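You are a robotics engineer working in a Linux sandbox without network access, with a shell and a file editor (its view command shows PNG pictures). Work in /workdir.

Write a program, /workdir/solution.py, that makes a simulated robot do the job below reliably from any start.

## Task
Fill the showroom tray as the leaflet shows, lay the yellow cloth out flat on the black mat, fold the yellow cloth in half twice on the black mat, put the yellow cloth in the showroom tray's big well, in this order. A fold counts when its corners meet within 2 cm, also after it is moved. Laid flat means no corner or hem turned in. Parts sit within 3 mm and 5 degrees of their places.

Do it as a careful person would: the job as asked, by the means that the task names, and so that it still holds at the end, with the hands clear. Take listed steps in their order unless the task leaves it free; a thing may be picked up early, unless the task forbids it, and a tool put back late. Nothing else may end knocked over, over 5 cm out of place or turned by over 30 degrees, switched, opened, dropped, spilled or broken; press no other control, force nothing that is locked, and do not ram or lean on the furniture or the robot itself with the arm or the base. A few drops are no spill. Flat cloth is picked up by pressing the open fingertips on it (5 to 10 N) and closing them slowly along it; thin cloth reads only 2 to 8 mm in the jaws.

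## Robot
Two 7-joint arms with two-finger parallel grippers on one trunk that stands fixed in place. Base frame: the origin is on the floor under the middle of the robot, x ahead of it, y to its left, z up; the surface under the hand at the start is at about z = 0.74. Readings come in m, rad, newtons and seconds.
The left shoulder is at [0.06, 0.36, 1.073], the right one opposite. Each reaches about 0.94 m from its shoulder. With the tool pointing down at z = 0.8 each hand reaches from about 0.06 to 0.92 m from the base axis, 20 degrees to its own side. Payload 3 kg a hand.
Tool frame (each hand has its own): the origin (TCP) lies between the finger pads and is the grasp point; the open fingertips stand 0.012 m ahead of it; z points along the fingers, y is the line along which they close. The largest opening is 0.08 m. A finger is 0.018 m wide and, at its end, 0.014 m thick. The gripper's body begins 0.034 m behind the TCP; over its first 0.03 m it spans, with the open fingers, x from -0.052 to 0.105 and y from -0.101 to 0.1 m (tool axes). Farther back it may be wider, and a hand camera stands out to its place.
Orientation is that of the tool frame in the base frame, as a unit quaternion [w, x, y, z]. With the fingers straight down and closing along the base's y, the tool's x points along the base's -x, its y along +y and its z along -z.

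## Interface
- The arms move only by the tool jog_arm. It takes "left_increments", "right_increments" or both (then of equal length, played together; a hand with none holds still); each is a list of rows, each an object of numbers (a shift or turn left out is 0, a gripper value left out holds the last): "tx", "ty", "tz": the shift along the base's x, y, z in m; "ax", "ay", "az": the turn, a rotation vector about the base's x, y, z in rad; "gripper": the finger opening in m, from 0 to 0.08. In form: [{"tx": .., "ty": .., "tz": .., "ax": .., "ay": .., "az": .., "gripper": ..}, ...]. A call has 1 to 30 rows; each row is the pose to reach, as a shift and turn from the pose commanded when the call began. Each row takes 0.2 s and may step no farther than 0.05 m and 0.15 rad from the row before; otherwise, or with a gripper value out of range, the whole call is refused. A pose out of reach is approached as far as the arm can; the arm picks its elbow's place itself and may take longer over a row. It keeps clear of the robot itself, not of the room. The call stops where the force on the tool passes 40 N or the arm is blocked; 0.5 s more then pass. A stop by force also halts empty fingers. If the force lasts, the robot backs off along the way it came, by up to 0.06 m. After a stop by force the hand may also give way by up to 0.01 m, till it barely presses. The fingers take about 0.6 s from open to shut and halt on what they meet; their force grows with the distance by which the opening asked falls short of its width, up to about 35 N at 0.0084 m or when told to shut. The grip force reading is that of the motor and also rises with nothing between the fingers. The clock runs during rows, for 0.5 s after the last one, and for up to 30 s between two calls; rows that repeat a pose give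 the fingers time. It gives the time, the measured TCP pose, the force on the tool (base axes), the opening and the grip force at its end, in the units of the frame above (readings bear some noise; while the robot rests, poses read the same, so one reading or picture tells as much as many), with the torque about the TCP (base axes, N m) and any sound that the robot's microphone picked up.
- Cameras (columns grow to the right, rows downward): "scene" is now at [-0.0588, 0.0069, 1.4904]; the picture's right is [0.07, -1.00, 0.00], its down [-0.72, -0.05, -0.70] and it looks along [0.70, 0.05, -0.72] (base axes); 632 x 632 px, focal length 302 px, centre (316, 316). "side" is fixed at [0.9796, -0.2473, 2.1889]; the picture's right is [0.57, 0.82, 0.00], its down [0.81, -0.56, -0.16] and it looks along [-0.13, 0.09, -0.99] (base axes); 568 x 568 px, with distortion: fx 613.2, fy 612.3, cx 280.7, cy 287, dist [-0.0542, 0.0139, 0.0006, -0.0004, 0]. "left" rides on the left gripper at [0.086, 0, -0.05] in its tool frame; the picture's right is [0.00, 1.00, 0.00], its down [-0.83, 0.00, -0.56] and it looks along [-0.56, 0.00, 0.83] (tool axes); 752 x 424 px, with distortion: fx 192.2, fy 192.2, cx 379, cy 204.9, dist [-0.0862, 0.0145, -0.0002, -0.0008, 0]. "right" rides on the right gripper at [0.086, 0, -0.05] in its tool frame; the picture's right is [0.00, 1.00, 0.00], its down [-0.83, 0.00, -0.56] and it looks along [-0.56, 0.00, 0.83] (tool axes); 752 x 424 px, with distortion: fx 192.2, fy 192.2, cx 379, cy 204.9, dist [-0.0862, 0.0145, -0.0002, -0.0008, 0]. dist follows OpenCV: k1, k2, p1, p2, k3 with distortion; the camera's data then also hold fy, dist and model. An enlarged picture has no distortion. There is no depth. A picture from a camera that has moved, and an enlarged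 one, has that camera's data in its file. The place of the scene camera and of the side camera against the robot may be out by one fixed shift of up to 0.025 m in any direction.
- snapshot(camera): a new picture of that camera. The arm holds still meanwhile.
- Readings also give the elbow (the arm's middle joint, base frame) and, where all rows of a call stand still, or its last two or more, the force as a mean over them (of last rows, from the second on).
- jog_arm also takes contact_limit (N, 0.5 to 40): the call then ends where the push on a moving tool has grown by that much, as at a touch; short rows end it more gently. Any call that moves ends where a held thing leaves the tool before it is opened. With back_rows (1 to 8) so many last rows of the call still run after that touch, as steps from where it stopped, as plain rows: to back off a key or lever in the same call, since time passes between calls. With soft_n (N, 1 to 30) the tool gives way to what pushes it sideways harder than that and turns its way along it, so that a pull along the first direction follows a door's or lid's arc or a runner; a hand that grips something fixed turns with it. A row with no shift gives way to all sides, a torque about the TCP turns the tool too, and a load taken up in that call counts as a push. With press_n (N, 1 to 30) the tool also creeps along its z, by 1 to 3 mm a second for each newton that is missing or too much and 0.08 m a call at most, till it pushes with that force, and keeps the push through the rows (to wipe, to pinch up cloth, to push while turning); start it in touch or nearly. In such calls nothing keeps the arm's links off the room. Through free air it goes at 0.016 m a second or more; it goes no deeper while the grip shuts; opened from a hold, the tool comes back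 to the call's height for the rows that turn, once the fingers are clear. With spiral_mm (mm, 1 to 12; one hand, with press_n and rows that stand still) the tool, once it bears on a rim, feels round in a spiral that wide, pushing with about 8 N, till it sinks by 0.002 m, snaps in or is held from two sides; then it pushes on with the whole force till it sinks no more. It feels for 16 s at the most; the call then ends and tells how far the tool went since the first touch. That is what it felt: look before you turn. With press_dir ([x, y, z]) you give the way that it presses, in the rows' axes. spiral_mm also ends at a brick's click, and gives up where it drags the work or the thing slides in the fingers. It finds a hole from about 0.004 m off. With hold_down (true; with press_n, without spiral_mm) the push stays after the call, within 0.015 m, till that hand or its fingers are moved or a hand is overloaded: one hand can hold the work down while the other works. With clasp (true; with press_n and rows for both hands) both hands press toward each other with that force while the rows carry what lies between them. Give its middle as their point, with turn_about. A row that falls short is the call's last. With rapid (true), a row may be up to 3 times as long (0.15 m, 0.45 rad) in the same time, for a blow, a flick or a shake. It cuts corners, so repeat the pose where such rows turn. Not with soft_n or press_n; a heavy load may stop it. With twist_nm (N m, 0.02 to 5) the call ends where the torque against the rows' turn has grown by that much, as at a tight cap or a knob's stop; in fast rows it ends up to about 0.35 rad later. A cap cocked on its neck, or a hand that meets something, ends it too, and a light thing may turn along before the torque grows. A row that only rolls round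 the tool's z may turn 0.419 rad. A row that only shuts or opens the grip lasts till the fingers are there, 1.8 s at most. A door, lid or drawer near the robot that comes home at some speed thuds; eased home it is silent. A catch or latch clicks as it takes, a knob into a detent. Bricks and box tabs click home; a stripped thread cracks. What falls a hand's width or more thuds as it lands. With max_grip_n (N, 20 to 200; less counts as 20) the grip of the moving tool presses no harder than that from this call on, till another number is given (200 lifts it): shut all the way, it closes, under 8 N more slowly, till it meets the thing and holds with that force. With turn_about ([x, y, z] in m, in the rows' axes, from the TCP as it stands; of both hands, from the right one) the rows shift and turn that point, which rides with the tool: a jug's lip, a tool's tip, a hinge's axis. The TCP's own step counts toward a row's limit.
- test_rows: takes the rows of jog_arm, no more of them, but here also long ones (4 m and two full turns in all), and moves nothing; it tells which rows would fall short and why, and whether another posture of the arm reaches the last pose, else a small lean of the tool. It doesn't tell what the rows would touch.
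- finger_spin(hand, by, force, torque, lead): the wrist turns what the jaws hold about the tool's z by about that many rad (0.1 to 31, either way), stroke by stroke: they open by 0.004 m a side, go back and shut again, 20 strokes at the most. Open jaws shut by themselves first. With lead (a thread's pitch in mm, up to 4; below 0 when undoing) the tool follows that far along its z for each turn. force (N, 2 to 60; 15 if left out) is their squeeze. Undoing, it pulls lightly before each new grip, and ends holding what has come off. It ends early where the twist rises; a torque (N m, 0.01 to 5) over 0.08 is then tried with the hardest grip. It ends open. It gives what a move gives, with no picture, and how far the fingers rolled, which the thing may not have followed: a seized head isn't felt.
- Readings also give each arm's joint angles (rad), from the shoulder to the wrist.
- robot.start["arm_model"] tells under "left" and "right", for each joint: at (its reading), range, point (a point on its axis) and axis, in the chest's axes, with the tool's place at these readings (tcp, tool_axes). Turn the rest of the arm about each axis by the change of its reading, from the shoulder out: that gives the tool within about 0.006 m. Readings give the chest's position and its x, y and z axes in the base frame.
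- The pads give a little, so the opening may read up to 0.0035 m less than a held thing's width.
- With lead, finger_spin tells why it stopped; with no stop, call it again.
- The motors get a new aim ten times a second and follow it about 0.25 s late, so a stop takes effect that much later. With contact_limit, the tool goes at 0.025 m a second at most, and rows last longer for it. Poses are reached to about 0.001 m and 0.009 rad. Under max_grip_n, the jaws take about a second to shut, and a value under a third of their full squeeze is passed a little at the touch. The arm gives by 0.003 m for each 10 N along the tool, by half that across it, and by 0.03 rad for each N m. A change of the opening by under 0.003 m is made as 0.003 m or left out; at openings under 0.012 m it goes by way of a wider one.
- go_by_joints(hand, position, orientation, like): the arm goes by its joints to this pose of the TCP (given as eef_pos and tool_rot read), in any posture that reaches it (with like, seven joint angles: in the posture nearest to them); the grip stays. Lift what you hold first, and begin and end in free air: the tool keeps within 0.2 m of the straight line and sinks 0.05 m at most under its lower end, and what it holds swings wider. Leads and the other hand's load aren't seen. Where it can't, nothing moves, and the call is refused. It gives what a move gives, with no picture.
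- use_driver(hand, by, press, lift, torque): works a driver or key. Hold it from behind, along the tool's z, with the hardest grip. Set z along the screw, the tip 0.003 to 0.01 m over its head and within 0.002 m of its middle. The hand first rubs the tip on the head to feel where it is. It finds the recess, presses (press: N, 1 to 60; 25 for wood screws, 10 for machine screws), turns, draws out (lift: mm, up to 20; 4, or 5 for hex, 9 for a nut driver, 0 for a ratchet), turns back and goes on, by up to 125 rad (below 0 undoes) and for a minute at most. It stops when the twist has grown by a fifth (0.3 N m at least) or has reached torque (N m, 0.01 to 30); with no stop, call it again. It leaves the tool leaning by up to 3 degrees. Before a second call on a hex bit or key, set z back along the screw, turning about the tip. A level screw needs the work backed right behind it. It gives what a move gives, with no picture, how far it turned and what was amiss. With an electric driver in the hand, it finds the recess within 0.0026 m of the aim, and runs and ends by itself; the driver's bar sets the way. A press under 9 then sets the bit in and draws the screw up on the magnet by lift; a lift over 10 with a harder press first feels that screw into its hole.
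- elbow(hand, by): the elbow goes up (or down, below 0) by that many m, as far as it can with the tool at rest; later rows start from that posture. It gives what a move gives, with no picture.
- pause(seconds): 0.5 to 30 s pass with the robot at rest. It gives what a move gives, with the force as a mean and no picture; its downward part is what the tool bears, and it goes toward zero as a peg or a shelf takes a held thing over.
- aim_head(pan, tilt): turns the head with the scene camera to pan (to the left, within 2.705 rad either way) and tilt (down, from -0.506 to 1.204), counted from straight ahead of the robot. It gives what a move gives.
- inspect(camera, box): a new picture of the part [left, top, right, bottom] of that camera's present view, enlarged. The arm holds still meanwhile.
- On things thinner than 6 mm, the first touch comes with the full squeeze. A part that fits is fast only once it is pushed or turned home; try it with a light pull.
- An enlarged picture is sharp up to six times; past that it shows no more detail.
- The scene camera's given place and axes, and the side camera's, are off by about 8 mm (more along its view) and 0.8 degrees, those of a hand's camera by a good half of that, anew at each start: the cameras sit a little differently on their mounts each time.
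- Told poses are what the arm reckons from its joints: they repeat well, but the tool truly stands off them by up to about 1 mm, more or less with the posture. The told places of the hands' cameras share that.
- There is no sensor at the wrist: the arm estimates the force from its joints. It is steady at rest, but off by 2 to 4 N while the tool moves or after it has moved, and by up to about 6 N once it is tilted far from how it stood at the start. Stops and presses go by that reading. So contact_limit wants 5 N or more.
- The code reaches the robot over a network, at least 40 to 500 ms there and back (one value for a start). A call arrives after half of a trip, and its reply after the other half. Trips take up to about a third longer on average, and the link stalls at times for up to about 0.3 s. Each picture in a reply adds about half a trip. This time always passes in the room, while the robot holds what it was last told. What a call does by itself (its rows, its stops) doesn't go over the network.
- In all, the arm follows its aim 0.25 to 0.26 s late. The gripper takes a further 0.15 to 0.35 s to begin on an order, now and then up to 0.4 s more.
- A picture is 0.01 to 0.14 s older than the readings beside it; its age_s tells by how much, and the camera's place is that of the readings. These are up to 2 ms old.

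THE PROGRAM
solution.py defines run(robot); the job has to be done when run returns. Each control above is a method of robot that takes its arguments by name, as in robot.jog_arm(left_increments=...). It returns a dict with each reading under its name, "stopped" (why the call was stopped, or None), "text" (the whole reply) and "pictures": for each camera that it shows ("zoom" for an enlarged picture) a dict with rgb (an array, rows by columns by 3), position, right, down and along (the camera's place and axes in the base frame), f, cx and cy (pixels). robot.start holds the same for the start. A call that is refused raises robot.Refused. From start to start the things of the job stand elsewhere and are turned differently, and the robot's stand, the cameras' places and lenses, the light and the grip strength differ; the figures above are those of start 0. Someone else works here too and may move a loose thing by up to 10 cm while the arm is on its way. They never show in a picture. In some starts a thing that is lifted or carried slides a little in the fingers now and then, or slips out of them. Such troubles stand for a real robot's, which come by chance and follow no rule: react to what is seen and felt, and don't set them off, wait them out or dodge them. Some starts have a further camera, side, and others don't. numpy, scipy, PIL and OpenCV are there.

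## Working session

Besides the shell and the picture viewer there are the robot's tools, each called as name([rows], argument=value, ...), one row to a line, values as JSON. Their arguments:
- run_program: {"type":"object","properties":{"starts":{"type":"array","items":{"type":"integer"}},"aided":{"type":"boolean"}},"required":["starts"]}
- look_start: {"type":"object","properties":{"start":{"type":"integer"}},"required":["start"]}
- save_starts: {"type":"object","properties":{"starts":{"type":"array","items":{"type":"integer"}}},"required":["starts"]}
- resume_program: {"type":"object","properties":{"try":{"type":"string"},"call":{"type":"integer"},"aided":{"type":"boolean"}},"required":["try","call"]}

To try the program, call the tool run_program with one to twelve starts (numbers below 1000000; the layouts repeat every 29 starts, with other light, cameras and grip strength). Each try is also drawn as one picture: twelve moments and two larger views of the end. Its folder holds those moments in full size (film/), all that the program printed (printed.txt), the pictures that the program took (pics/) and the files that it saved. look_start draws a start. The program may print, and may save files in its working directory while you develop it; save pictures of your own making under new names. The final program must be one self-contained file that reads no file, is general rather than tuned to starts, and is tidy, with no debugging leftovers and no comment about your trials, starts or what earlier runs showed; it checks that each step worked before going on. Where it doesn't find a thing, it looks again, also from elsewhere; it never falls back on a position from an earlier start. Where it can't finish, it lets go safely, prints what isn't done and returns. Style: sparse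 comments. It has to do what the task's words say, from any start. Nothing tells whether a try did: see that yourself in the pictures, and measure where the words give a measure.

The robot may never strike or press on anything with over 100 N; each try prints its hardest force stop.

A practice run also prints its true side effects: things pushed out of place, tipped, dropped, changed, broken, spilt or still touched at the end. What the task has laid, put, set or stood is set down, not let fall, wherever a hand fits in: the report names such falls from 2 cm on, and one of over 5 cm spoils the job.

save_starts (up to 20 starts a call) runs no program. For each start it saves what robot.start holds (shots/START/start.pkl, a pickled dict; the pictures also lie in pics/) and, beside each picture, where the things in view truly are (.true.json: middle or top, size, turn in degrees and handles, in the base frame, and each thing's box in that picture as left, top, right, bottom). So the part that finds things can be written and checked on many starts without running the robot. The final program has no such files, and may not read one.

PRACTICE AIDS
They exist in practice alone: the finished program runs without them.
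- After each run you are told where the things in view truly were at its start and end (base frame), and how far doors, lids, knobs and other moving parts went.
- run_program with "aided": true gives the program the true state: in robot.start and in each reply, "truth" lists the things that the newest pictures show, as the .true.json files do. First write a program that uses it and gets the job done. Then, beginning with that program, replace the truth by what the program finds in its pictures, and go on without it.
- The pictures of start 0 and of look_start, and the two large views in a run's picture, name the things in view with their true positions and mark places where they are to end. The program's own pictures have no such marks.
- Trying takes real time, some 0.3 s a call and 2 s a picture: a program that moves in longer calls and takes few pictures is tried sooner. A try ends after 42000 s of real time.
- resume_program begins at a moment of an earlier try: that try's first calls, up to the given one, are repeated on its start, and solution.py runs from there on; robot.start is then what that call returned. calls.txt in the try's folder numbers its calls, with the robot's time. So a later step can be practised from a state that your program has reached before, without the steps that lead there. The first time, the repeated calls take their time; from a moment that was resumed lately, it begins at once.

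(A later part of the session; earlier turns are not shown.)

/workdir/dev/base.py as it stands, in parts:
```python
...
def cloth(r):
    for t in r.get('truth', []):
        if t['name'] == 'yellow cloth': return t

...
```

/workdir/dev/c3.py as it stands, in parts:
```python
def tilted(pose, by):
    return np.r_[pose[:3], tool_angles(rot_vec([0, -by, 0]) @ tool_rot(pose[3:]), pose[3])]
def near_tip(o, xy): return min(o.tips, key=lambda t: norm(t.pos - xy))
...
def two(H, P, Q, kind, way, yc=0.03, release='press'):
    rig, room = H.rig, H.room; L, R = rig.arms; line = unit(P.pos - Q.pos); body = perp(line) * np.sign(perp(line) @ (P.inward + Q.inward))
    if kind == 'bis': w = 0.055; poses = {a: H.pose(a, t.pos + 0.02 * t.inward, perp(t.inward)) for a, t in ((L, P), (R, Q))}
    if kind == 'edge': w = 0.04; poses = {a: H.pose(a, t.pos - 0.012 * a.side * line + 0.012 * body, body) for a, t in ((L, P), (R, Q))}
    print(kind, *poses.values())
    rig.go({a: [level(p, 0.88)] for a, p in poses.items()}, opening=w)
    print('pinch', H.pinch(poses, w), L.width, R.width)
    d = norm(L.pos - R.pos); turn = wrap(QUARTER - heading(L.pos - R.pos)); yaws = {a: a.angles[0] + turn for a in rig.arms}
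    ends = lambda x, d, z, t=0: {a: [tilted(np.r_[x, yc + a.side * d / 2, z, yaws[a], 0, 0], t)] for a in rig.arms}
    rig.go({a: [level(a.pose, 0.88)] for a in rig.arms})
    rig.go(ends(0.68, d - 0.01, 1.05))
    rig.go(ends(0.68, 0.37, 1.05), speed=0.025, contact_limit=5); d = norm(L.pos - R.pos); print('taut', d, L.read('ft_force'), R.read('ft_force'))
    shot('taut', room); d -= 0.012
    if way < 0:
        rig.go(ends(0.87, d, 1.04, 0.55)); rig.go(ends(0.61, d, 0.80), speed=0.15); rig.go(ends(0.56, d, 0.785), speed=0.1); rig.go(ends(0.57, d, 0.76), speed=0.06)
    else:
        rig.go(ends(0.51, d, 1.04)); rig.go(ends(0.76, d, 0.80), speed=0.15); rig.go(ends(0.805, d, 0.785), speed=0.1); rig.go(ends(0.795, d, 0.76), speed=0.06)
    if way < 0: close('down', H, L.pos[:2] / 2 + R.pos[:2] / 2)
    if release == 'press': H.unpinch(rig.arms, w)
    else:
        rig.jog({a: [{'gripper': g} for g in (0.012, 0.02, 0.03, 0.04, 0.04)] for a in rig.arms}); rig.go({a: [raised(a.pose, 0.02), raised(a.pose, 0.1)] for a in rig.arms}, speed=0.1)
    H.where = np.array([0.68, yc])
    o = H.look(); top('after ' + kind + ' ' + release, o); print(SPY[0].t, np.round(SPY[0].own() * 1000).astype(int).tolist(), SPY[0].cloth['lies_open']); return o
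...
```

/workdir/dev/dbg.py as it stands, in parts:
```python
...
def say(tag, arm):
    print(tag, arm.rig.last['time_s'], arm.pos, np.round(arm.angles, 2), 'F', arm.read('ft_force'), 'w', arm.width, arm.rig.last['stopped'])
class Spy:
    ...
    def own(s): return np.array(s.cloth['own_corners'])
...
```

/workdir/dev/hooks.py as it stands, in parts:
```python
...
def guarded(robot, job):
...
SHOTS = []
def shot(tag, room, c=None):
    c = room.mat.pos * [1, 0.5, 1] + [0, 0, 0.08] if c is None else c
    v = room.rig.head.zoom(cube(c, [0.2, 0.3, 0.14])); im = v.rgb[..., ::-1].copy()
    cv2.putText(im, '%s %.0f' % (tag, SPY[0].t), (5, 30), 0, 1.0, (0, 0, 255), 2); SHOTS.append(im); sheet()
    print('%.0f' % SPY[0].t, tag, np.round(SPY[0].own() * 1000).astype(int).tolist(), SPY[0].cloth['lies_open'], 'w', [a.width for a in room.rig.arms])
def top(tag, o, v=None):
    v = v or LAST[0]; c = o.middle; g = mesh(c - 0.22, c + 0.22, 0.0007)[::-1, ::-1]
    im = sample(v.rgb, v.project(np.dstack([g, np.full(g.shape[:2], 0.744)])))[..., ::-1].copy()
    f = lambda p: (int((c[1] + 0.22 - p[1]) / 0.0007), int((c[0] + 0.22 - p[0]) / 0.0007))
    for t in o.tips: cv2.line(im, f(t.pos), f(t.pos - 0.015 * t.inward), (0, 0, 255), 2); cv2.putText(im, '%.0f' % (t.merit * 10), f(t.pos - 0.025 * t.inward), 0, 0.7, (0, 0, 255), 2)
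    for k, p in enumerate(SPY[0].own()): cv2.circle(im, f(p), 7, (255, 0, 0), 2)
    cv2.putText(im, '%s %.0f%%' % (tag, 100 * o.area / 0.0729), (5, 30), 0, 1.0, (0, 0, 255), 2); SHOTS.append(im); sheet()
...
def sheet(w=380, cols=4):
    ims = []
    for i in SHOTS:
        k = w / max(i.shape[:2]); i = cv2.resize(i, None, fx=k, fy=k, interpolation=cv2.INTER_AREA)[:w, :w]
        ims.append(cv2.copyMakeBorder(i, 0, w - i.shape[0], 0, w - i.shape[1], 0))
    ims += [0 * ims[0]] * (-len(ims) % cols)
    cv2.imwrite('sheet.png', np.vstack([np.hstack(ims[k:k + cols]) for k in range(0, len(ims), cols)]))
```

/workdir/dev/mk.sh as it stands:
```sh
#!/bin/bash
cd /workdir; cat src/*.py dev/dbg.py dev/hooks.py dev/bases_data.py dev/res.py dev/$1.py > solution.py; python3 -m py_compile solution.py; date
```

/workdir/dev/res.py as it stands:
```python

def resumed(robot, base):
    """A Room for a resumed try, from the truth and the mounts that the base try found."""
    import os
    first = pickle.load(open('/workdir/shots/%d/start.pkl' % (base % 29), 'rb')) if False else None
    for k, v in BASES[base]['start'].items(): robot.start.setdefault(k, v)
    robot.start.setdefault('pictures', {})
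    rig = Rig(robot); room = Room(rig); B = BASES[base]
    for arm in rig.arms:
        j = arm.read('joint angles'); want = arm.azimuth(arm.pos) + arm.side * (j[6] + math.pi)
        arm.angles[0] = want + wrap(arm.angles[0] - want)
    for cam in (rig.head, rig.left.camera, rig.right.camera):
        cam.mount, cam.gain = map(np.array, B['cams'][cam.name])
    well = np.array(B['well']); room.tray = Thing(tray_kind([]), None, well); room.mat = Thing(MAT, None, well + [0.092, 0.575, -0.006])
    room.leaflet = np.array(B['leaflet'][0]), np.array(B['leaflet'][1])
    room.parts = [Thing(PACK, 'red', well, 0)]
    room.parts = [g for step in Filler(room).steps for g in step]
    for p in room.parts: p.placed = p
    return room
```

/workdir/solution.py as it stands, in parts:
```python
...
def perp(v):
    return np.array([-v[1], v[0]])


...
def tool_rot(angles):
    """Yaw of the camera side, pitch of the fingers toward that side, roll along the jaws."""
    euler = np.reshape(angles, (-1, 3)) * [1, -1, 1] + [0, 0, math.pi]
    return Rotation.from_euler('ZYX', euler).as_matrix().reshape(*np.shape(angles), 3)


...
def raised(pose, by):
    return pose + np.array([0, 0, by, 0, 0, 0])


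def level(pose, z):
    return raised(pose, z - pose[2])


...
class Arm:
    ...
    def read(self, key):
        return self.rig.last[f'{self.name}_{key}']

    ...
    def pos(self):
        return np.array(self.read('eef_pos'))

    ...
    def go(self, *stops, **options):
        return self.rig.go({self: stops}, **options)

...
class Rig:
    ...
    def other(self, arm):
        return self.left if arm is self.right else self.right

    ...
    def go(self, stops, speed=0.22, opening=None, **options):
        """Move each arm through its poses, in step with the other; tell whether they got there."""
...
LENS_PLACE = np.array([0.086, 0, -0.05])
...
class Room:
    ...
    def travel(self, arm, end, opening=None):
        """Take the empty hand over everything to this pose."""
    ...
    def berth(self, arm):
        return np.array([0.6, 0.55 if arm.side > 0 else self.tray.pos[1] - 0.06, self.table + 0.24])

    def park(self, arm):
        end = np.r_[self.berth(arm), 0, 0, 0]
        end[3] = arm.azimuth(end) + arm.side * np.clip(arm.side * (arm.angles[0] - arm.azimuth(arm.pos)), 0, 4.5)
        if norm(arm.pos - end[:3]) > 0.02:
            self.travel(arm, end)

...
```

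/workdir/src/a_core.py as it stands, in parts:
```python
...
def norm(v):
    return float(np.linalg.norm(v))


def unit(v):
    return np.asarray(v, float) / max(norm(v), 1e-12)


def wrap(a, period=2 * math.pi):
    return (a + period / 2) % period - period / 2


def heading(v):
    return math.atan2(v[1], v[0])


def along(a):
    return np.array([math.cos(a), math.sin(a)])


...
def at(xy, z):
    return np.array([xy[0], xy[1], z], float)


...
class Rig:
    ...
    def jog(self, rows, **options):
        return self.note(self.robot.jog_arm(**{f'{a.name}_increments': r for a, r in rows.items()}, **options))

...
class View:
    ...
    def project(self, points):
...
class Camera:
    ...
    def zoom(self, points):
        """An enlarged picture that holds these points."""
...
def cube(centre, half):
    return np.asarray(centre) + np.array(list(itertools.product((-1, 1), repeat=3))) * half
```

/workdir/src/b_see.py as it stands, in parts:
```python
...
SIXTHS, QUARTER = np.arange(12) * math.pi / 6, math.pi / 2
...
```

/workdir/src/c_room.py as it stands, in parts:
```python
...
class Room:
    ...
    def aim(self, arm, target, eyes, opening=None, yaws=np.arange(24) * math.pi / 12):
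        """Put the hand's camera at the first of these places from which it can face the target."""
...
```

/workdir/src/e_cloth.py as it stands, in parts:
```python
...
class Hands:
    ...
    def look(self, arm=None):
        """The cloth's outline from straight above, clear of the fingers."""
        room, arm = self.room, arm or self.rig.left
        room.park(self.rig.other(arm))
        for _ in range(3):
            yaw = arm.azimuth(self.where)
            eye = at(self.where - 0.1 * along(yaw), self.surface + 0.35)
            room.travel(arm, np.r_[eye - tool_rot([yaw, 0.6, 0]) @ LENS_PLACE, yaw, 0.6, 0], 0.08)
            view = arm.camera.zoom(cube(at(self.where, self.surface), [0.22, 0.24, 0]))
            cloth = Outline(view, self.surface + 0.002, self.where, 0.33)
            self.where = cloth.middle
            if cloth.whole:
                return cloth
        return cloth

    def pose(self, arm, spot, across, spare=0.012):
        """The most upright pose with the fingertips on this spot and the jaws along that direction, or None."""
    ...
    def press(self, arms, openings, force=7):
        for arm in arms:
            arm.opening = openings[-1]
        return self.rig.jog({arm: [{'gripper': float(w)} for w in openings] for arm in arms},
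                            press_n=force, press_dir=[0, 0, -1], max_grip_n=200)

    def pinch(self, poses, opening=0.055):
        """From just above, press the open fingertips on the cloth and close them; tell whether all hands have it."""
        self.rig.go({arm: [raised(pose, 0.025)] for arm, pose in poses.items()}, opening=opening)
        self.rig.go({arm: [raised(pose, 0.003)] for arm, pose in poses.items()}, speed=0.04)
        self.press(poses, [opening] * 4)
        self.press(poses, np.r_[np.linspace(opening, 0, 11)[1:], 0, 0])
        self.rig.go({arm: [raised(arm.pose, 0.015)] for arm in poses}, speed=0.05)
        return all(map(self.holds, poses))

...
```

View /workdir/tmp/m1.png

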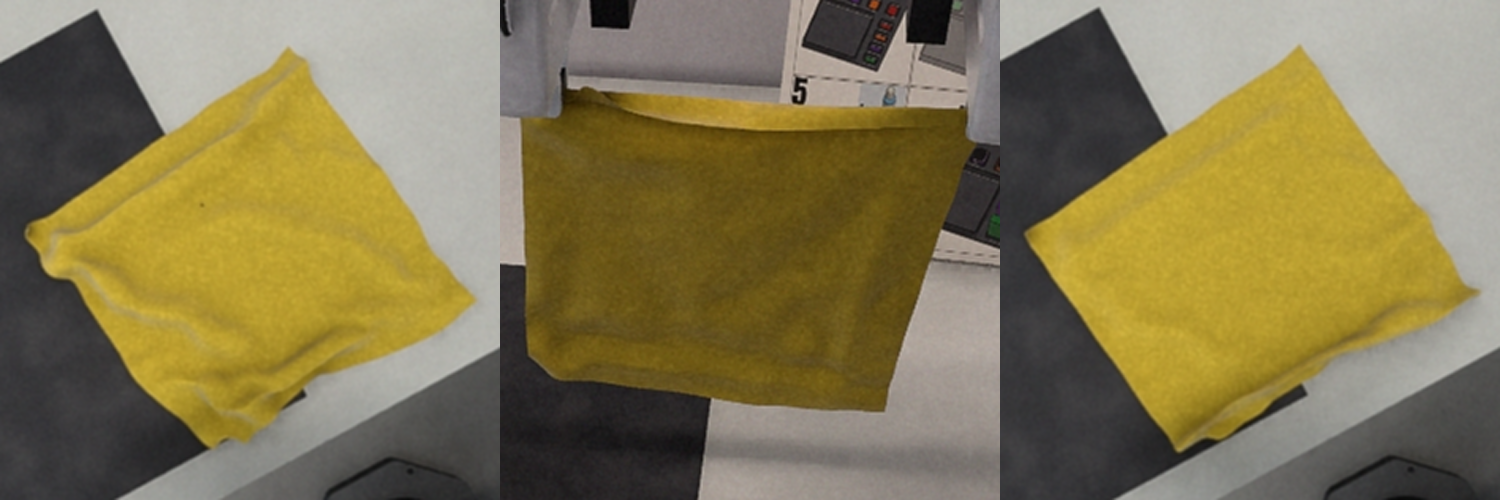

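```bash
cd /workdir && python3 - <<'E'
s=open('src/e_cloth.py').read()
s=s.replace("""        self.press(poses, np.r_[np.linspace(opening, 0, 11)[1:], 0, 0])
""","""        if self.press(poses, np.r_[np.arange(opening, 0, -0.005)[1:], 0, 0, 0])['stopped']:
            self.press(poses, [0] * 4)
""")
s=s.replace("room.travel(arm, np.r_[eye - tool_rot([yaw, 0.6, 0]) @ LENS_PLACE, yaw, 0.6, 0], 0.08)","room.travel(arm, np.r_[eye - tool_rot([yaw, 0.6, 0]) @ LENS_PLACE, yaw, 0.6, 0], 0.08)")
s=s.replace("""        room.park(self.rig.other(arm))
        for _ in range(3):""","""        other = self.rig.other(arm)
        other.go(raised(other.pose, max(0.0, self.surface + 0.12 - other.pos[2])), np.r_[room.berth(other), other.angles[0], 0, 0], speed=0.24)
        for _ in range(3):""")
open('src/e_cloth.py','w').write(s)
s=open('dev/c3.py').read()
s=s[:s.index('def job')]
s=s.replace("    print(kind, *poses","    if kind == 'small': w = 0.028; poses = {a: H.pose(a, t.pos - 0.011 * a.side * line + 0.008 * body, body) for a, t in ((L, P), (R, Q))}\n    if kind == 'tip': w = 0.034; poses = {a: H.pose(a, t.pos + 0.011 * t.inward, perp(t.inward)) for a, t in ((L, P), (R, Q))}\n    print(kind, *poses")
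s+='''
def stroke(H, lines, force=4, w=0.0):
    rig = H.rig; ends = {a: H.pose(a, np.array(q), perp(np.subtract(q, p))) for a, (p, q) in lines.items()}
    starts = {a: ends[a] + np.r_[np.subtract(p, q), 0, 0, 0, 0] for a, (p, q) in lines.items()}
    rig.go({a: [level(p, 0.86)] for a, p in starts.items()}, opening=w)
    rig.go({a: [raised(p, 0.004)] for a, p in starts.items()}, speed=0.12)
    H.press(lines, [w] * 4, force)
    rig.go({a: [level(ends[a], a.pos[2])] for a in lines}, speed=0.05, press_n=force, press_dir=[0, 0, -1])
    for a in lines: say('stroke', a)
    rig.go({a: [raised(a.pose, 0.1)] for a in lines})
def both(tag, H):
    o = H.look(); top(tag, o); print(SPY[0].t, tag, np.round(SPY[0].own() * 1000).astype(int).tolist(), SPY[0].cloth['lies_open'], SPY[0].cloth['top_z']); return o
'''
open('dev/cl.py','w').write(s)
open('dev/mk.sh','w').write('#!/bin/bash\ncd /workdir; cat src/*.py dev/dbg.py dev/hooks.py dev/bases_data.py dev/res.py $(for j in $@; do echo dev/$j.py; done) > solution.py; python3 -m py_compile solution.py; date\n')
E
cat > dev/c4.py <<'E'

def job(robot):
    room = resumed(robot, 70); rig = room.rig; L, R = rig.arms; H = Hands(room); H.where = np.array([0.68, 0.05])
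    stroke(H, {L: ((0.725, 0.14), (0.8, 0.22)), R: ((0.6, -0.055), (0.545, -0.11))}); o = both('diag A', H)
    stroke(H, {L: ((0.615, 0.105), (0.54, 0.18)), R: ((0.755, -0.03), (0.82, -0.085))}); o = both('diag B', H)
    stroke(H, {L: ((0.76, 0.11), (0.8, 0.115)), R: ((0.6, 0.0), (0.535, -0.008))}, w=0.05); o = both('axis', H)
    o = two(H, near_tip(o, [0.84, 0.18]), near_tip(o, [0.84, -0.12]), 'tip', 1)
def run(robot): guarded(robot, job)
E
dev/mk.sh cl c4
```

```text
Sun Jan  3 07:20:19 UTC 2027
```

resume_program(try="024_start70", call=521, aided=true)

```text
start 70: the program ran to its end; ended at 879 s after 49 calls; force stops 0; side effects: none; picture: runs/025_start70/film.png
truly, at the start (base frame, m): small cleaner bottle middle [0.675, -0.047, 0.78], turned -23.0 degrees; round watch charger middle [0.564, -0.108, 0.746], turned 147.0 degrees; green watch head middle [0.689, -0.187, 0.745], turned -74.0 degrees; green strap pack middle [0.779, 0.038, 0.772], turned 165.0 degrees; round watch charger middle [0.561, -0.201, 0.746], turned -45.0 degrees; purple watch head middle [0.692, -0.124, 0.745], turned -135.0 degrees; purple strap pack middle [0.887, -0.051, 0.772], turned 115.0 degrees; round watch charger middle [0.859, -0.161, 0.746], turned -10.0 degrees; orange watch head middle [0.598, -0.045, 0.745], turned -88.0 degrees; orange strap pack middle [0.768, -0.112, 0.772], turned -32.0 degrees; round watch charger middle [0.786, -0.031, 0.746], turned 142.0 degrees; red watch head middle [0.617, -0.193, 0.745], turned -6.0 degrees; red strap pack middle [0.694, 0.007, 0.772], turned 11.0 degrees; yellow cloth middle [0.765, 0.223, 0.76], its own corners [[0.764, 0.312, 0.743], [0.74, 0.228, 0.745], [0.705, 0.127, 0.743],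 [0.696, 0.256, 0.745]], 27% lying open; black mat top [0.73, 0.24, 0.742], turned -90.0 degrees; showroom tray's big well top [0.638, -0.335, 0.748], turned -90.0 degrees
truly, at the end (base frame, m): small cleaner bottle middle [0.848, -0.475, 0.788], turned -22.0 degrees; round watch charger middle [0.847, -0.275, 0.754], turned 149.0 degrees; green watch head middle [0.77, -0.282, 0.753], turned -89.0 degrees; green strap pack middle [0.574, -0.471, 0.78], turned 91.0 degrees; round watch charger middle [0.848, -0.324, 0.754], turned -47.0 degrees; purple watch head middle [0.77, -0.344, 0.753], turned -91.0 degrees; purple strap pack middle [0.618, -0.471, 0.78], turned -90.0 degrees; round watch charger middle [0.847, -0.375, 0.754], turned -69.0 degrees; orange watch head middle [0.77, -0.405, 0.753], turned -90.0 degrees; orange strap pack middle [0.661, -0.47, 0.78], turned -90.0 degrees; round watch charger middle [0.848, -0.425, 0.754], turned 113.0 degrees; red watch head middle [0.771, -0.468, 0.753], turned -89.0 degrees; red strap pack middle [0.707, -0.47, 0.78], turned 90.0 degrees; yellow cloth middle [0.62, 0.195, 0.752], its own corners [[0.533, 0.11, 0.744], [0.639, 0.239, 0.75], [0.804, 0.209, 0.757], [0.55, 0.233, 0.742]], 34% lying open; black mat top [0.73, 0.24, 0.742], turned -90.0 degrees; showroom tray's big well top [0.638, -0.335, 0.748], turned -90.0 degrees
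None
```

```bash
cd /workdir; cut -c1-230 runs/025_start70/log.txt; tail -n 1 runs/025_start70/calls.txt
```

```text
stroke 789.8 [0.8001 0.22   0.7553] [ 0.82  0.   -0.  ] F [-0.9, -2.4, 2.5] w 0.0 None
stroke 789.8 [ 0.5458 -0.1087  0.7542] [-2.36 -0.    0.  ] F [0.8, 1.7, 5.2] w 0.0 None
797.3 diag A [[534, -119, 741], [558, 123, 752], [735, 175, 756], [772, -78, 741]] 0.74 0.766
stroke 810.7 [0.5408 0.1788 0.7552] [ 2.35 -0.   -0.  ] F [1.4, -2.7, 3.9] w 0.0 None
stroke 810.7 [ 0.818  -0.0833  0.7545] [-0.7  0.3 -0. ] F [-4.4, -3.5, 6.0] w 0.0 None
820.9 diag B [[519, -84, 743], [511, 159, 747], [717, 203, 756], [770, -42, 741]] 0.83 0.761
stroke 829.0 [0.7995 0.1148 0.7538] [ 0.12  0.   -0.  ] F [-3.1, 0.1, 3.2] w 0.05 None
stroke 829.0 [ 0.5354 -0.0075  0.7533] [ 0.12  0.   -0.  ] F [1.2, -2.6, 5.4] w 0.05 None
836.9 axis [[511, -83, 679], [516, 166, 679], [697, 186, 756], [710, -69, 741]] 0.69 0.756
tip [0.6935 0.1819 0.7555 0.7333 0.     0.    ] [ 0.7005 -0.0579  0.7555 -0.7291  0.     -0.    ]
pinch False 0.0018 0.0
taut 0.37030195786681974 [0.7, -0.9, -0.2] [0.6, -3.0, -0.4]
858 taut [[548, 101, 741], [709, 224, 828], [683, 218, 1051], [741, 249, 807]] 0.17 w [0.0018, 0.0]
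879.1 [[533, 110, 744], [639, 239, 750], [804, 209, 757], [550, 233, 742]] 0.34
570 879.1 s inspect
```

View /workdir/runs/025_start70/sheet.png

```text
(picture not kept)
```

```bash
cd /workdir && cat >> dev/cl.py <<'E'
def peek(tag, H, arm, p, az, half=0.04, up=0.13, out=0.16):
    p = at(p, 0.75)
    if H.room.aim(arm, p, [p + at(out * along(az), up + k) for k in (0, 0.03, 0.06)], 0.08):
        v = arm.camera.zoom(cube(p, [half, half, 0.01])); im = v.rgb[..., ::-1]
        px = v.project(cube(p, [half, half, 0.01])); c = px.mean(0); r = int(np.ptp(px, axis=0).max() / 2 * 0.8)
        im = cv2.resize(cv2.getRectSubPix(np.ascontiguousarray(im), (2 * r, 2 * r), tuple(map(float, c))), (380, 380), interpolation=cv2.INTER_CUBIC)
        cv2.putText(im, tag, (5, 22), 0, 0.7, (0, 0, 255), 2); SHOTS.append(im); sheet()
    else: print('no peek', tag)
def own(tag): print(SPY[0].t, tag, np.round(SPY[0].own() * 1000).astype(int).tolist(), SPY[0].cloth['lies_open'], SPY[0].cloth['top_z'])
E
cat > dev/c5.py <<'E'

def job(robot):
    room = resumed(robot, 70); rig = room.rig; L, R = rig.arms; H = Hands(room); H.where = np.array([0.68, 0.05]); own('start')
    peek('FL from left', H, L, (0.76, 0.185), 1.7); own('')
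    peek('FL from near', H, L, (0.76, 0.185), 3.0); own('')
    peek('NL from left', H, L, (0.57, 0.14), 1.9); own('')
    peek('NL from near', H, L, (0.57, 0.12), 2.9, 0.06); own('')
    p = H.pose(L, np.array([0.752, 0.18]), along(0.8)); rig.go({L: [level(p, 0.86)]}, opening=0.0); L.go(raised(p, 0.004), speed=0.08); H.press([L], [0] * 6, 8); L.go(raised(p, 0.1))
    peek('FL pressed', H, L, (0.76, 0.185), 1.7); own('pressed')
    p = H.pose(L, np.array([0.562, 0.12]), along(1.57)); rig.go({L: [level(p, 0.86)]}, opening=0.03); L.go(raised(p, 0.004), speed=0.08); H.press([L], [0.03] * 6, 8); L.go(raised(p, 0.1))
    peek('NL pressed', H, L, (0.57, 0.14), 1.9); own('pressed')
def run(robot): guarded(robot, job)
E
dev/mk.sh cl c5
```

```text
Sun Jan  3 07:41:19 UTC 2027
```

resume_program(try="024_start70", call=521, aided=true)

```text
start 70: the program ran to its end; ended at 811 s after 21 calls; force stops 0; side effects: none; picture: runs/026_start70/film.png
truly, at the start (base frame, m): small cleaner bottle middle [0.675, -0.047, 0.78], turned -23.0 degrees; round watch charger middle [0.564, -0.108, 0.746], turned 147.0 degrees; green watch head middle [0.689, -0.187, 0.745], turned -74.0 degrees; green strap pack middle [0.779, 0.038, 0.772], turned 165.0 degrees; round watch charger middle [0.561, -0.201, 0.746], turned -45.0 degrees; purple watch head middle [0.692, -0.124, 0.745], turned -135.0 degrees; purple strap pack middle [0.887, -0.051, 0.772], turned 115.0 degrees; round watch charger middle [0.859, -0.161, 0.746], turned -10.0 degrees; orange watch head middle [0.598, -0.045, 0.745], turned -88.0 degrees; orange strap pack middle [0.768, -0.112, 0.772], turned -32.0 degrees; round watch charger middle [0.786, -0.031, 0.746], turned 142.0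 degrees; red watch head middle [0.617, -0.193, 0.745], turned -6.0 degrees; red strap pack middle [0.694, 0.007, 0.772], turned 11.0 degrees; yellow cloth middle [0.765, 0.223, 0.76], its own corners [[0.764, 0.312, 0.743], [0.74, 0.228, 0.745], [0.705, 0.127, 0.743], [0.696, 0.256, 0.745]], 27% lying open; black mat top [0.73, 0.24, 0.742], turned -90.0 degrees; showroom tray's big well top [0.638, -0.335, 0.748], turned -90.0 degrees
truly, at the end (base frame, m): small cleaner bottle middle [0.848, -0.475, 0.788], turned -22.0 degrees; round watch charger middle [0.847, -0.275, 0.754], turned 149.0 degrees; green watch head middle [0.77, -0.282, 0.753], turned -89.0 degrees; green strap pack middle [0.574, -0.471, 0.78], turned 91.0 degrees; round watch charger middle [0.848, -0.324, 0.754], turned -47.0 degrees; purple watch head middle [0.77, -0.344, 0.753], turned -91.0 degrees; purple strap pack middle [0.618, -0.471, 0.78], turned -90.0 degrees; round watch charger middle [0.847, -0.375, 0.754], turned -69.0 degrees; orange watch head middle [0.77, -0.405, 0.753], turned -90.0 degrees; orange strap pack middle [0.661, -0.47, 0.78], turned -90.0 degrees; round watch charger middle [0.848, -0.425, 0.754], turned 113.0 degrees; red watch head middle [0.771, -0.468, 0.753], turned -89.0 degrees; red strap pack middle [0.707, -0.47, 0.78], turned 90.0 degrees; yellow cloth middle [0.661, 0.05, 0.744], its own corners [[0.548, -0.094, 0.741], [0.566, 0.152, 0.747], [0.77, 0.198, 0.757], [0.806, -0.07, 0.741]], 85% lying open; black mat top [0.73, 0.24, 0.742], turned -90.0 degrees; showroom tray's big well top [0.638, -0.335, 0.748], turned -90.0 degrees
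None
```

```bash
cd /workdir; r=$(ls -d runs/* | tail -1); echo $r; cut -c1-230 $r/log.txt; tail -n 1 $r/calls.txt; cp $r/sheet.png tmp/m1.png
```

```text
runs/026_start70
779.6 start [[555, -100, 741], [568, 155, 750], [766, 194, 761], [806, -70, 741]] 0.84 0.765
784.3  [[555, -100, 741], [568, 155, 750], [766, 194, 761], [806, -70, 741]] 0.84 0.765
787.1  [[555, -100, 741], [568, 155, 750], [766, 194, 761], [806, -70, 741]] 0.84 0.765
788.9  [[555, -100, 741], [568, 155, 750], [766, 194, 761], [806, -70, 741]] 0.84 0.765
790.8  [[555, -100, 741], [568, 155, 750], [766, 194, 761], [806, -70, 741]] 0.84 0.765
799.2 pressed [[555, -100, 741], [568, 155, 750], [770, 198, 757], [806, -70, 741]] 0.84 0.765
811.1 pressed [[548, -94, 741], [566, 152, 747], [770, 198, 757], [806, -70, 741]] 0.85 0.763
542 811.2 s inspect
```

View /workdir/tmp/m1.png

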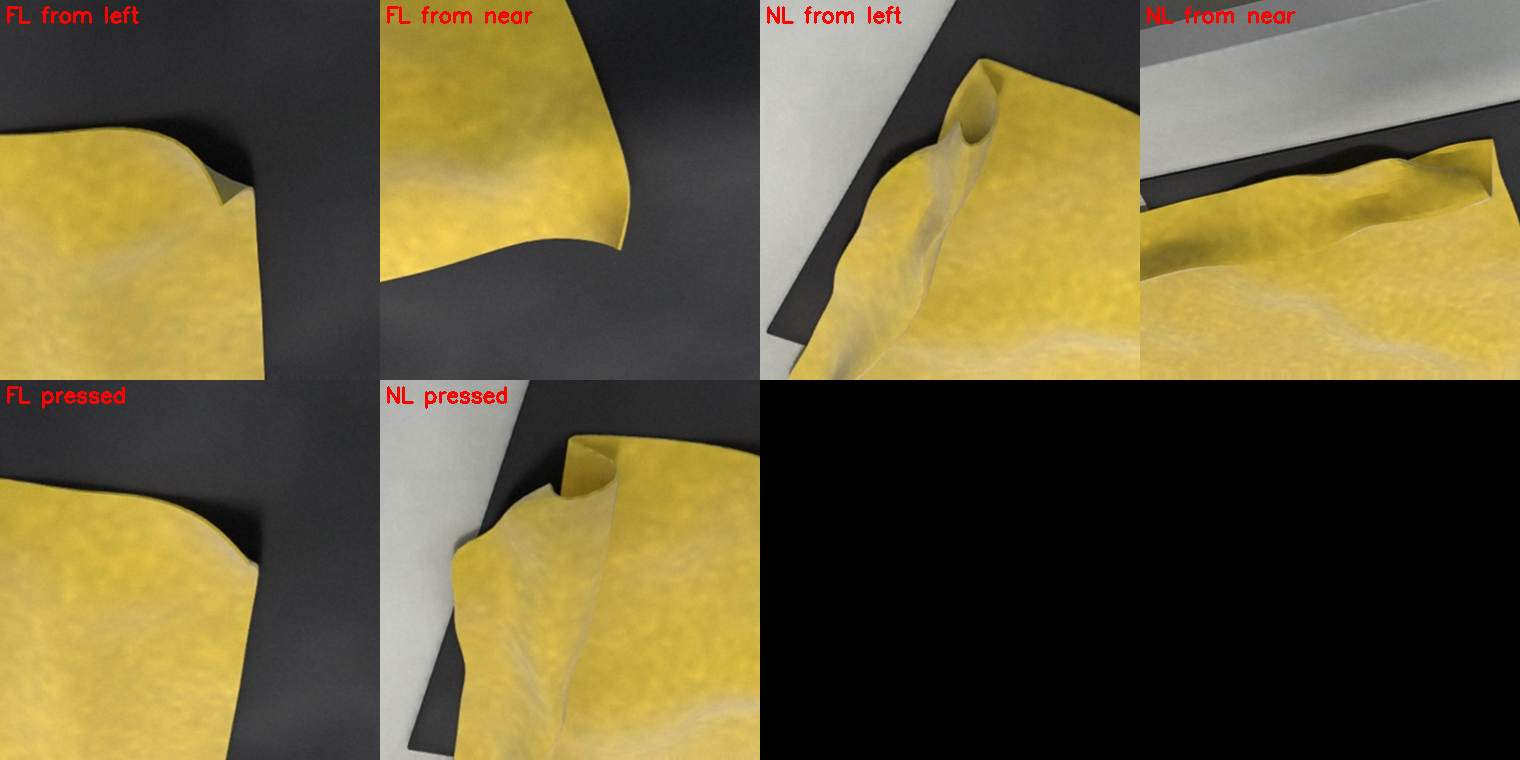

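```bash
cd /workdir && cat > dev/c6.py <<'E'

def two(H, P, Q, kind, way, yc=0.03, release='press'):
    rig, room = H.rig, H.room; L, R = rig.arms; line = unit(P.pos - Q.pos); body = perp(line) * np.sign(perp(line) @ (P.inward + Q.inward))
    if kind == 'bis': w = 0.055; poses = {a: H.pose(a, t.pos + 0.02 * t.inward, perp(t.inward)) for a, t in ((L, P), (R, Q))}
    if kind == 'edge': w = 0.04; poses = {a: H.pose(a, t.pos - 0.012 * a.side * line + 0.012 * body, body) for a, t in ((L, P), (R, Q))}
    rig.go({a: [level(p, 0.88)] for a, p in poses.items()}, opening=w)
    print(kind, 'pinch', H.pinch(poses, w), L.width, R.width)
    d = norm(L.pos - R.pos); turn = wrap(QUARTER - heading(L.pos - R.pos)); yaws = {a: a.angles[0] + turn for a in rig.arms}
    ends = lambda x, d, z, t=0: {a: [tilted(np.r_[x, yc + a.side * d / 2, z, yaws[a], 0, 0], t)] for a in rig.arms}
    rig.go({a: [level(a.pose, 0.88)] for a in rig.arms})
    rig.go(ends(0.68, d - 0.01, 1.05))
    rig.go(ends(0.68, 0.3, 1.05), speed=0.025, contact_limit=5); d = norm(L.pos - R.pos); print('taut', d, L.read('ft_force'), R.read('ft_force'))
    shot('taut', room); d -= 0.012
    if way < 0:
        rig.go(ends(0.88, d, 1.035, 0.6)); rig.go(ends(0.63, d, 0.785, 0.2), speed=0.15); rig.go(ends(0.59, d, 0.76), speed=0.1); rig.go(ends(0.565, d, 0.758), speed=0.06)
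    else:
        rig.go(ends(0.5, d, 1.035)); rig.go(ends(0.75, d, 0.785), speed=0.15); rig.go(ends(0.79, d, 0.763, 0.15), speed=0.1); rig.go(ends(0.82, d, 0.762, 0.2), speed=0.06)
    if release == 'press':
        H.press(rig.arms, [0, 0, 0], 4)
        rig.jog({a: [{'gripper': float(g), 'tx': way * float(g) / 2} for g in (0.012, 0.02, 0.028, 0.036, 0.044, 0.044)] for a in rig.arms}, press_n=4, press_dir=[0, 0, -1])
    else:
        rig.jog({a: [{'gripper': g, 'tz': g / 5} for g in (0.012, 0.02, 0.03, 0.04, 0.04)] for a in rig.arms})
    rig.go({a: [raised(a.pose, 0.02), raised(a.pose, 0.1)] for a in rig.arms}, speed=0.1)
    H.where = np.array([0.68, yc])
    return both(kind + ' ' + release, H)
def job(robot):
    room = resumed(robot, 70); rig = room.rig; L, R = rig.arms; H = Hands(room); H.where = np.array([0.68, 0.05])
    o = H.look()
    o = two(H, near_tip(o, [0.8, 0.2]), near_tip(o, [0.84, -0.12]), 'bis', 1, release='open')
    c = SPY[0].own(); peek('FL', H, L, c[2, :2] - 0.015, 1.7); peek('NL', H, L, c[1, :2], 1.9)
    o = two(H, near_tip(o, [0.53, 0.18]), near_tip(o, [0.53, -0.12]), 'edge', -1)
    c = SPY[0].own(); peek('FL', H, L, c[2, :2] - 0.015, 1.7); peek('NL', H, L, c[1, :2], 1.9)
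def run(robot): guarded(robot, job)
E
dev/mk.sh cl c6
cat > dev/r.sh <<'E'
#!/bin/bash
cd /workdir; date; r=$(ls -d runs/* | tail -1); echo $r; grep -v 'as much as was asked' $r/log.txt | cut -c1-200; tail -n 1 $r/calls.txt; cp $r/sheet.png tmp/m1.png
E
chmod +x dev/r.sh
```

```text
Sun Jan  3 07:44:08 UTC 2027
```

resume_program(try="024_start70", call=521, aided=true)

```text
start 70: the program ran to its end; ended at 878 s after 54 calls; force stops 0; side effects: none; picture: runs/027_start70/film.png
truly, at the start (base frame, m): small cleaner bottle middle [0.675, -0.047, 0.78], turned -23.0 degrees; round watch charger middle [0.564, -0.108, 0.746], turned 147.0 degrees; green watch head middle [0.689, -0.187, 0.745], turned -74.0 degrees; green strap pack middle [0.779, 0.038, 0.772], turned 165.0 degrees; round watch charger middle [0.561, -0.201, 0.746], turned -45.0 degrees; purple watch head middle [0.692, -0.124, 0.745], turned -135.0 degrees; purple strap pack middle [0.887, -0.051, 0.772], turned 115.0 degrees; round watch charger middle [0.859, -0.161, 0.746], turned -10.0 degrees; orange watch head middle [0.598, -0.045, 0.745], turned -88.0 degrees; orange strap pack middle [0.768, -0.112, 0.772], turned -32.0 degrees; round watch charger middle [0.786, -0.031, 0.746], turned 142.0 degrees; red watch head middle [0.617, -0.193, 0.745], turned -6.0 degrees; red strap pack middle [0.694, 0.007, 0.772], turned 11.0 degrees; yellow cloth middle [0.765, 0.223, 0.76], its own corners [[0.764, 0.312, 0.743], [0.74, 0.228, 0.745], [0.705, 0.127, 0.743], [0.696, 0.256, 0.745]], 27% lying open; black mat top [0.73, 0.24, 0.742], turned -90.0 degrees; showroom tray's big well top [0.638, -0.335, 0.748], turned -90.0 degrees
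truly, at the end (base frame, m): small cleaner bottle middle [0.848, -0.475, 0.788], turned -22.0 degrees; round watch charger middle [0.847, -0.275, 0.754], turned 149.0 degrees; green watch head middle [0.77, -0.282, 0.753], turned -89.0 degrees; green strap pack middle [0.574, -0.471, 0.78], turned 91.0 degrees; round watch charger middle [0.848, -0.324, 0.754], turned -47.0 degrees; purple watch head middle [0.77, -0.344, 0.753], turned -91.0 degrees; purple strap pack middle [0.618, -0.471, 0.78], turned -90.0 degrees; round watch charger middle [0.847, -0.375, 0.754], turned -69.0 degrees; orange watch head middle [0.77, -0.405, 0.753], turned -90.0 degrees; orange strap pack middle [0.661, -0.47, 0.78], turned -90.0 degrees; round watch charger middle [0.848, -0.425, 0.754], turned 113.0 degrees; red watch head middle [0.771, -0.468, 0.753], turned -89.0 degrees; red strap pack middle [0.707, -0.47, 0.78], turned 90.0 degrees; yellow cloth middle [0.731, -0.089, 0.75], its own corners [[0.548, -0.108, 0.741], [0.775, -0.055, 0.743], [0.788, -0.115, 0.741], [0.78, -0.209, 0.741]], 44% lying open; black mat top [0.73, 0.24, 0.742], turned -90.0 degrees; showroom tray's big well top [0.638, -0.335, 0.748], turned -90.0 degrees
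None
```

```bash
/workdir/dev/r.sh
```

```text
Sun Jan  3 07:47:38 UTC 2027
runs/027_start70
bis pinch True 0.0018 0.0018
taut 0.2435011909621799 [0.1, -3.8, -0.1] [-1.1, 0.7, -0.3]
804 taut [[674, -116, 818], [665, 138, 824], [690, 161, 1049], [684, -96, 1019]] 0.12 w [0.0018, 0.0018]
820.9 bis open [[585, -118, 745], [582, 143, 743], [835, 153, 760], [813, -90, 741]] 0.84 0.763
edge pinch True 0.0088 0.002
   [852.7] stopped in row 5 (left hand): the held thing left the tool; the commanded pose is now the measured one
taut 0.27820230049372346 [-0.2, -0.2, -1.0] [0.2, -1.1, -0.7]
853 taut [[681, -121, 1038], [630, -170, 846], [733, -150, 741], [720, -181, 810]] 0.15 w [0.0, 0.002]
872.1 edge press [[548, -108, 741], [775, -55, 743], [788, -115, 741], [780, -209, 741]] 0.44 0.78
575 878.1 s inspect
```

View /workdir/tmp/m1.png

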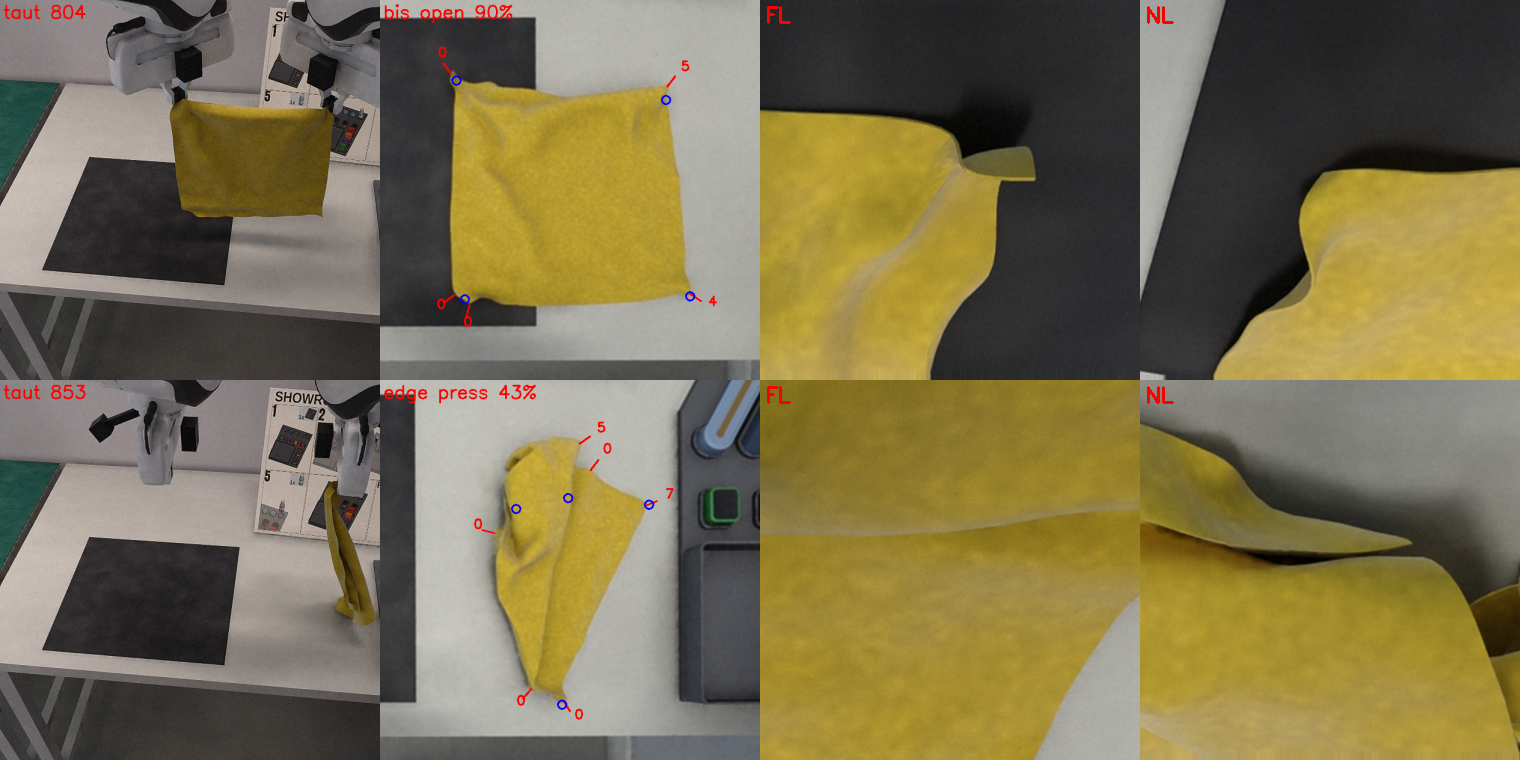

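```bash
cd /workdir && grep -n "inspect" runs/027_start70/calls.txt | tail -9; cat >> dev/cl.py <<'E'
def iron(H, arm, start, out, roll=0.025, force=8, span=0.08):
    start = np.array(start); p = H.pose(arm, start + 0.04 * unit(out), out); p[:2] -= 0.04 * unit(out)
    y = tool_rot(p[3:])[:, 1]; s = np.sign(y[:2] @ out); q = p.copy(); q[5] = roll
    if tool_rot(q[3:])[2, 1] * s < 0: q[5] = -roll
    H.room.travel(arm, level(q, 0.82), 0.0); arm.go(raised(q, 0.004), speed=0.1); H.press([arm], [0] * 4, force)
    d = unit(out); arm.opening = span
    H.rig.jog({arm: [{'gripper': float(g), 'tx': float(d[0] * g / 2), 'ty': float(d[1] * g / 2)} for g in np.r_[np.linspace(0.012, span, 10), span, span]]}, press_n=force, press_dir=[0, 0, -1])
    say('iron', arm); arm.go(raised(arm.pose, 0.08))
E
cat > dev/c7.py <<'E'

def job(robot):
    room = resumed(robot, 70); rig = room.rig; L, R = rig.arms; H = Hands(room); H.where = np.array([0.7, 0.02])
    def corners(): c = SPY[0].own()[:, :2]; return c, c.mean(0)
    c, m = corners()
    for k, arm in ((1, L), (2, L), (3, R), (0, R)):
        room.park(rig.other(arm)); out = unit(c[k] - m); iron(H, arm, c[k] - 0.075 * out, out)
    o = both('diag', H); c, m = corners()
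    peek('FL', H, L, c[2, :2] - 0.015, 1.7); peek('NL', H, L, c[1, :2], 1.9); peek('FR', H, L, c[3, :2], 2.2)
    for k, arm in ((1, L), (2, L), (3, R)):
        room.park(rig.other(arm))
        for j in (1, -1):
            out = unit(c[k] - c[(k + j) % 4]); side = unit(c[(k - j) % 4] - c[k]); iron(H, arm, c[k] - 0.07 * out + 0.012 * side, out, roll=0.012)
    o = both('hems', H); c, m = corners()
    peek('FL', H, L, c[2, :2] - 0.015, 1.7); peek('NL', H, L, c[1, :2], 1.9); peek('FR', H, L, c[3, :2], 2.2)
def run(robot): guarded(robot, job)
E
dev/mk.sh cl c7
```

```text
525:525 782.2 s inspect
536:536 804.1 s inspect
545:545 821.0 s inspect
549:549 827.9 s inspect
551:551 830.5 s inspect
561:561 852.7 s inspect
571:571 872.1 s inspect
573:573 876.6 s inspect
575:575 878.1 s inspect
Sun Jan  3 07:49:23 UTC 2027
```

resume_program(try="027_start70", call=551, aided=true)

```text
start 70: the program ran to its end; ended at 979 s after 81 calls; force stops 0; side effects: none; picture: runs/028_start70/film.png
truly, at the start (base frame, m): small cleaner bottle middle [0.675, -0.047, 0.78], turned -23.0 degrees; round watch charger middle [0.564, -0.108, 0.746], turned 147.0 degrees; green watch head middle [0.689, -0.187, 0.745], turned -74.0 degrees; green strap pack middle [0.779, 0.038, 0.772], turned 165.0 degrees; round watch charger middle [0.561, -0.201, 0.746], turned -45.0 degrees; purple watch head middle [0.692, -0.124, 0.745], turned -135.0 degrees; purple strap pack middle [0.887, -0.051, 0.772], turned 115.0 degrees; round watch charger middle [0.859, -0.161, 0.746], turned -10.0 degrees; orange watch head middle [0.598, -0.045, 0.745], turned -88.0 degrees; orange strap pack middle [0.768, -0.112, 0.772], turned -32.0 degrees; round watch charger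 middle [0.786, -0.031, 0.746], turned 142.0 degrees; red watch head middle [0.617, -0.193, 0.745], turned -6.0 degrees; red strap pack middle [0.694, 0.007, 0.772], turned 11.0 degrees; yellow cloth middle [0.765, 0.223, 0.76], its own corners [[0.764, 0.312, 0.743], [0.74, 0.228, 0.745], [0.705, 0.127, 0.743], [0.696, 0.256, 0.745]], 27% lying open; black mat top [0.73, 0.24, 0.742], turned -90.0 degrees; showroom tray's big well top [0.638, -0.335, 0.748], turned -90.0 degrees
truly, at the end (base frame, m): small cleaner bottle middle [0.848, -0.475, 0.788], turned -22.0 degrees; round watch charger middle [0.847, -0.275, 0.754], turned 149.0 degrees; green watch head middle [0.77, -0.282, 0.753], turned -89.0 degrees; green strap pack middle [0.574, -0.471, 0.78], turned 91.0 degrees; round watch charger middle [0.848, -0.324, 0.754], turned -47.0 degrees; purple watch head middle [0.77, -0.344, 0.753], turned -91.0 degrees; purple strap pack middle [0.618, -0.471, 0.78], turned -90.0 degrees; round watch charger middle [0.847, -0.375, 0.754], turned -69.0 degrees; orange watch head middle [0.77, -0.405, 0.753], turned -90.0 degrees; orange strap pack middle [0.661, -0.47, 0.78], turned -90.0 degrees; round watch charger middle [0.848, -0.425, 0.754], turned 113.0 degrees; red watch head middle [0.771, -0.468, 0.753], turned -89.0 degrees; red strap pack middle [0.707, -0.47, 0.78], turned 90.0 degrees; yellow cloth middle [0.712, 0.026, 0.743], its own corners [[0.591, -0.12, 0.746], [0.582, 0.143, 0.743], [0.839, 0.165, 0.753], [0.801, -0.098, 0.744]], 90% lying open; black mat top [0.73, 0.24, 0.742], turned -90.0 degrees; showroom tray's big well top [0.638, -0.335, 0.748], turned -90.0 degrees
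None
```

```bash
/workdir/dev/r.sh
```

```text
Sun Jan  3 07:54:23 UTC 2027
runs/028_start70
iron 839.7 [0.6087 0.1156 0.7555] [0.79 0.   0.  ] F [2.0, -3.1, 8.6] w 0.08 None
iron 850.4 [0.81   0.1271 0.7556] [ 2.35 -0.   -0.01] F [0.2, -3.6, 8.5] w 0.08 None
iron 864.2 [ 0.788  -0.063   0.7544] [-2.37 -0.01  0.02] F [-2.2, 2.8, 7.5] w 0.08 None
iron 875.2 [ 0.6095 -0.0896  0.7537] [-0.7   0.   -0.01] F [0.4, 0.1, 8.2] w 0.08 None
885.6 diag [[584, -116, 745], [583, 144, 743], [837, 159, 754], [799, -99, 744]] 0.86 0.76
iron 904.5 [0.6148 0.1336 0.755 ] [ 1.63  0.   -0.  ] F [3.7, 1.3, 7.5] w 0.08 None
iron 915.1 [0.5962 0.1121 0.7555] [-0. -0.  0.] F [-0.2, -4.3, 8.9] w 0.08 None
iron 925.2 [0.8208 0.1264 0.7561] [-0.15  0.16 -0.  ] F [-3.6, -3.0, 8.6] w 0.08 None
iron 936.8 [0.805  0.1449 0.7551] [ 1.63  0.   -0.  ] F [-3.1, -0.6, 6.7] w 0.08 None
iron 949.7 [ 0.7715 -0.0889  0.7539] [-1.49 -0.01  0.01] F [-4.0, -1.5, 8.7] w 0.0795 None
iron 960.3 [ 0.7917 -0.0684  0.7546] [-0.15  0.15 -0.  ] F [-2.1, 2.1, 8.5] w 0.08 None
969.9 hems [[591, -120, 746], [582, 143, 743], [839, 165, 753], [801, -98, 744]] 0.9 0.757
632 979.3 s inspect
```

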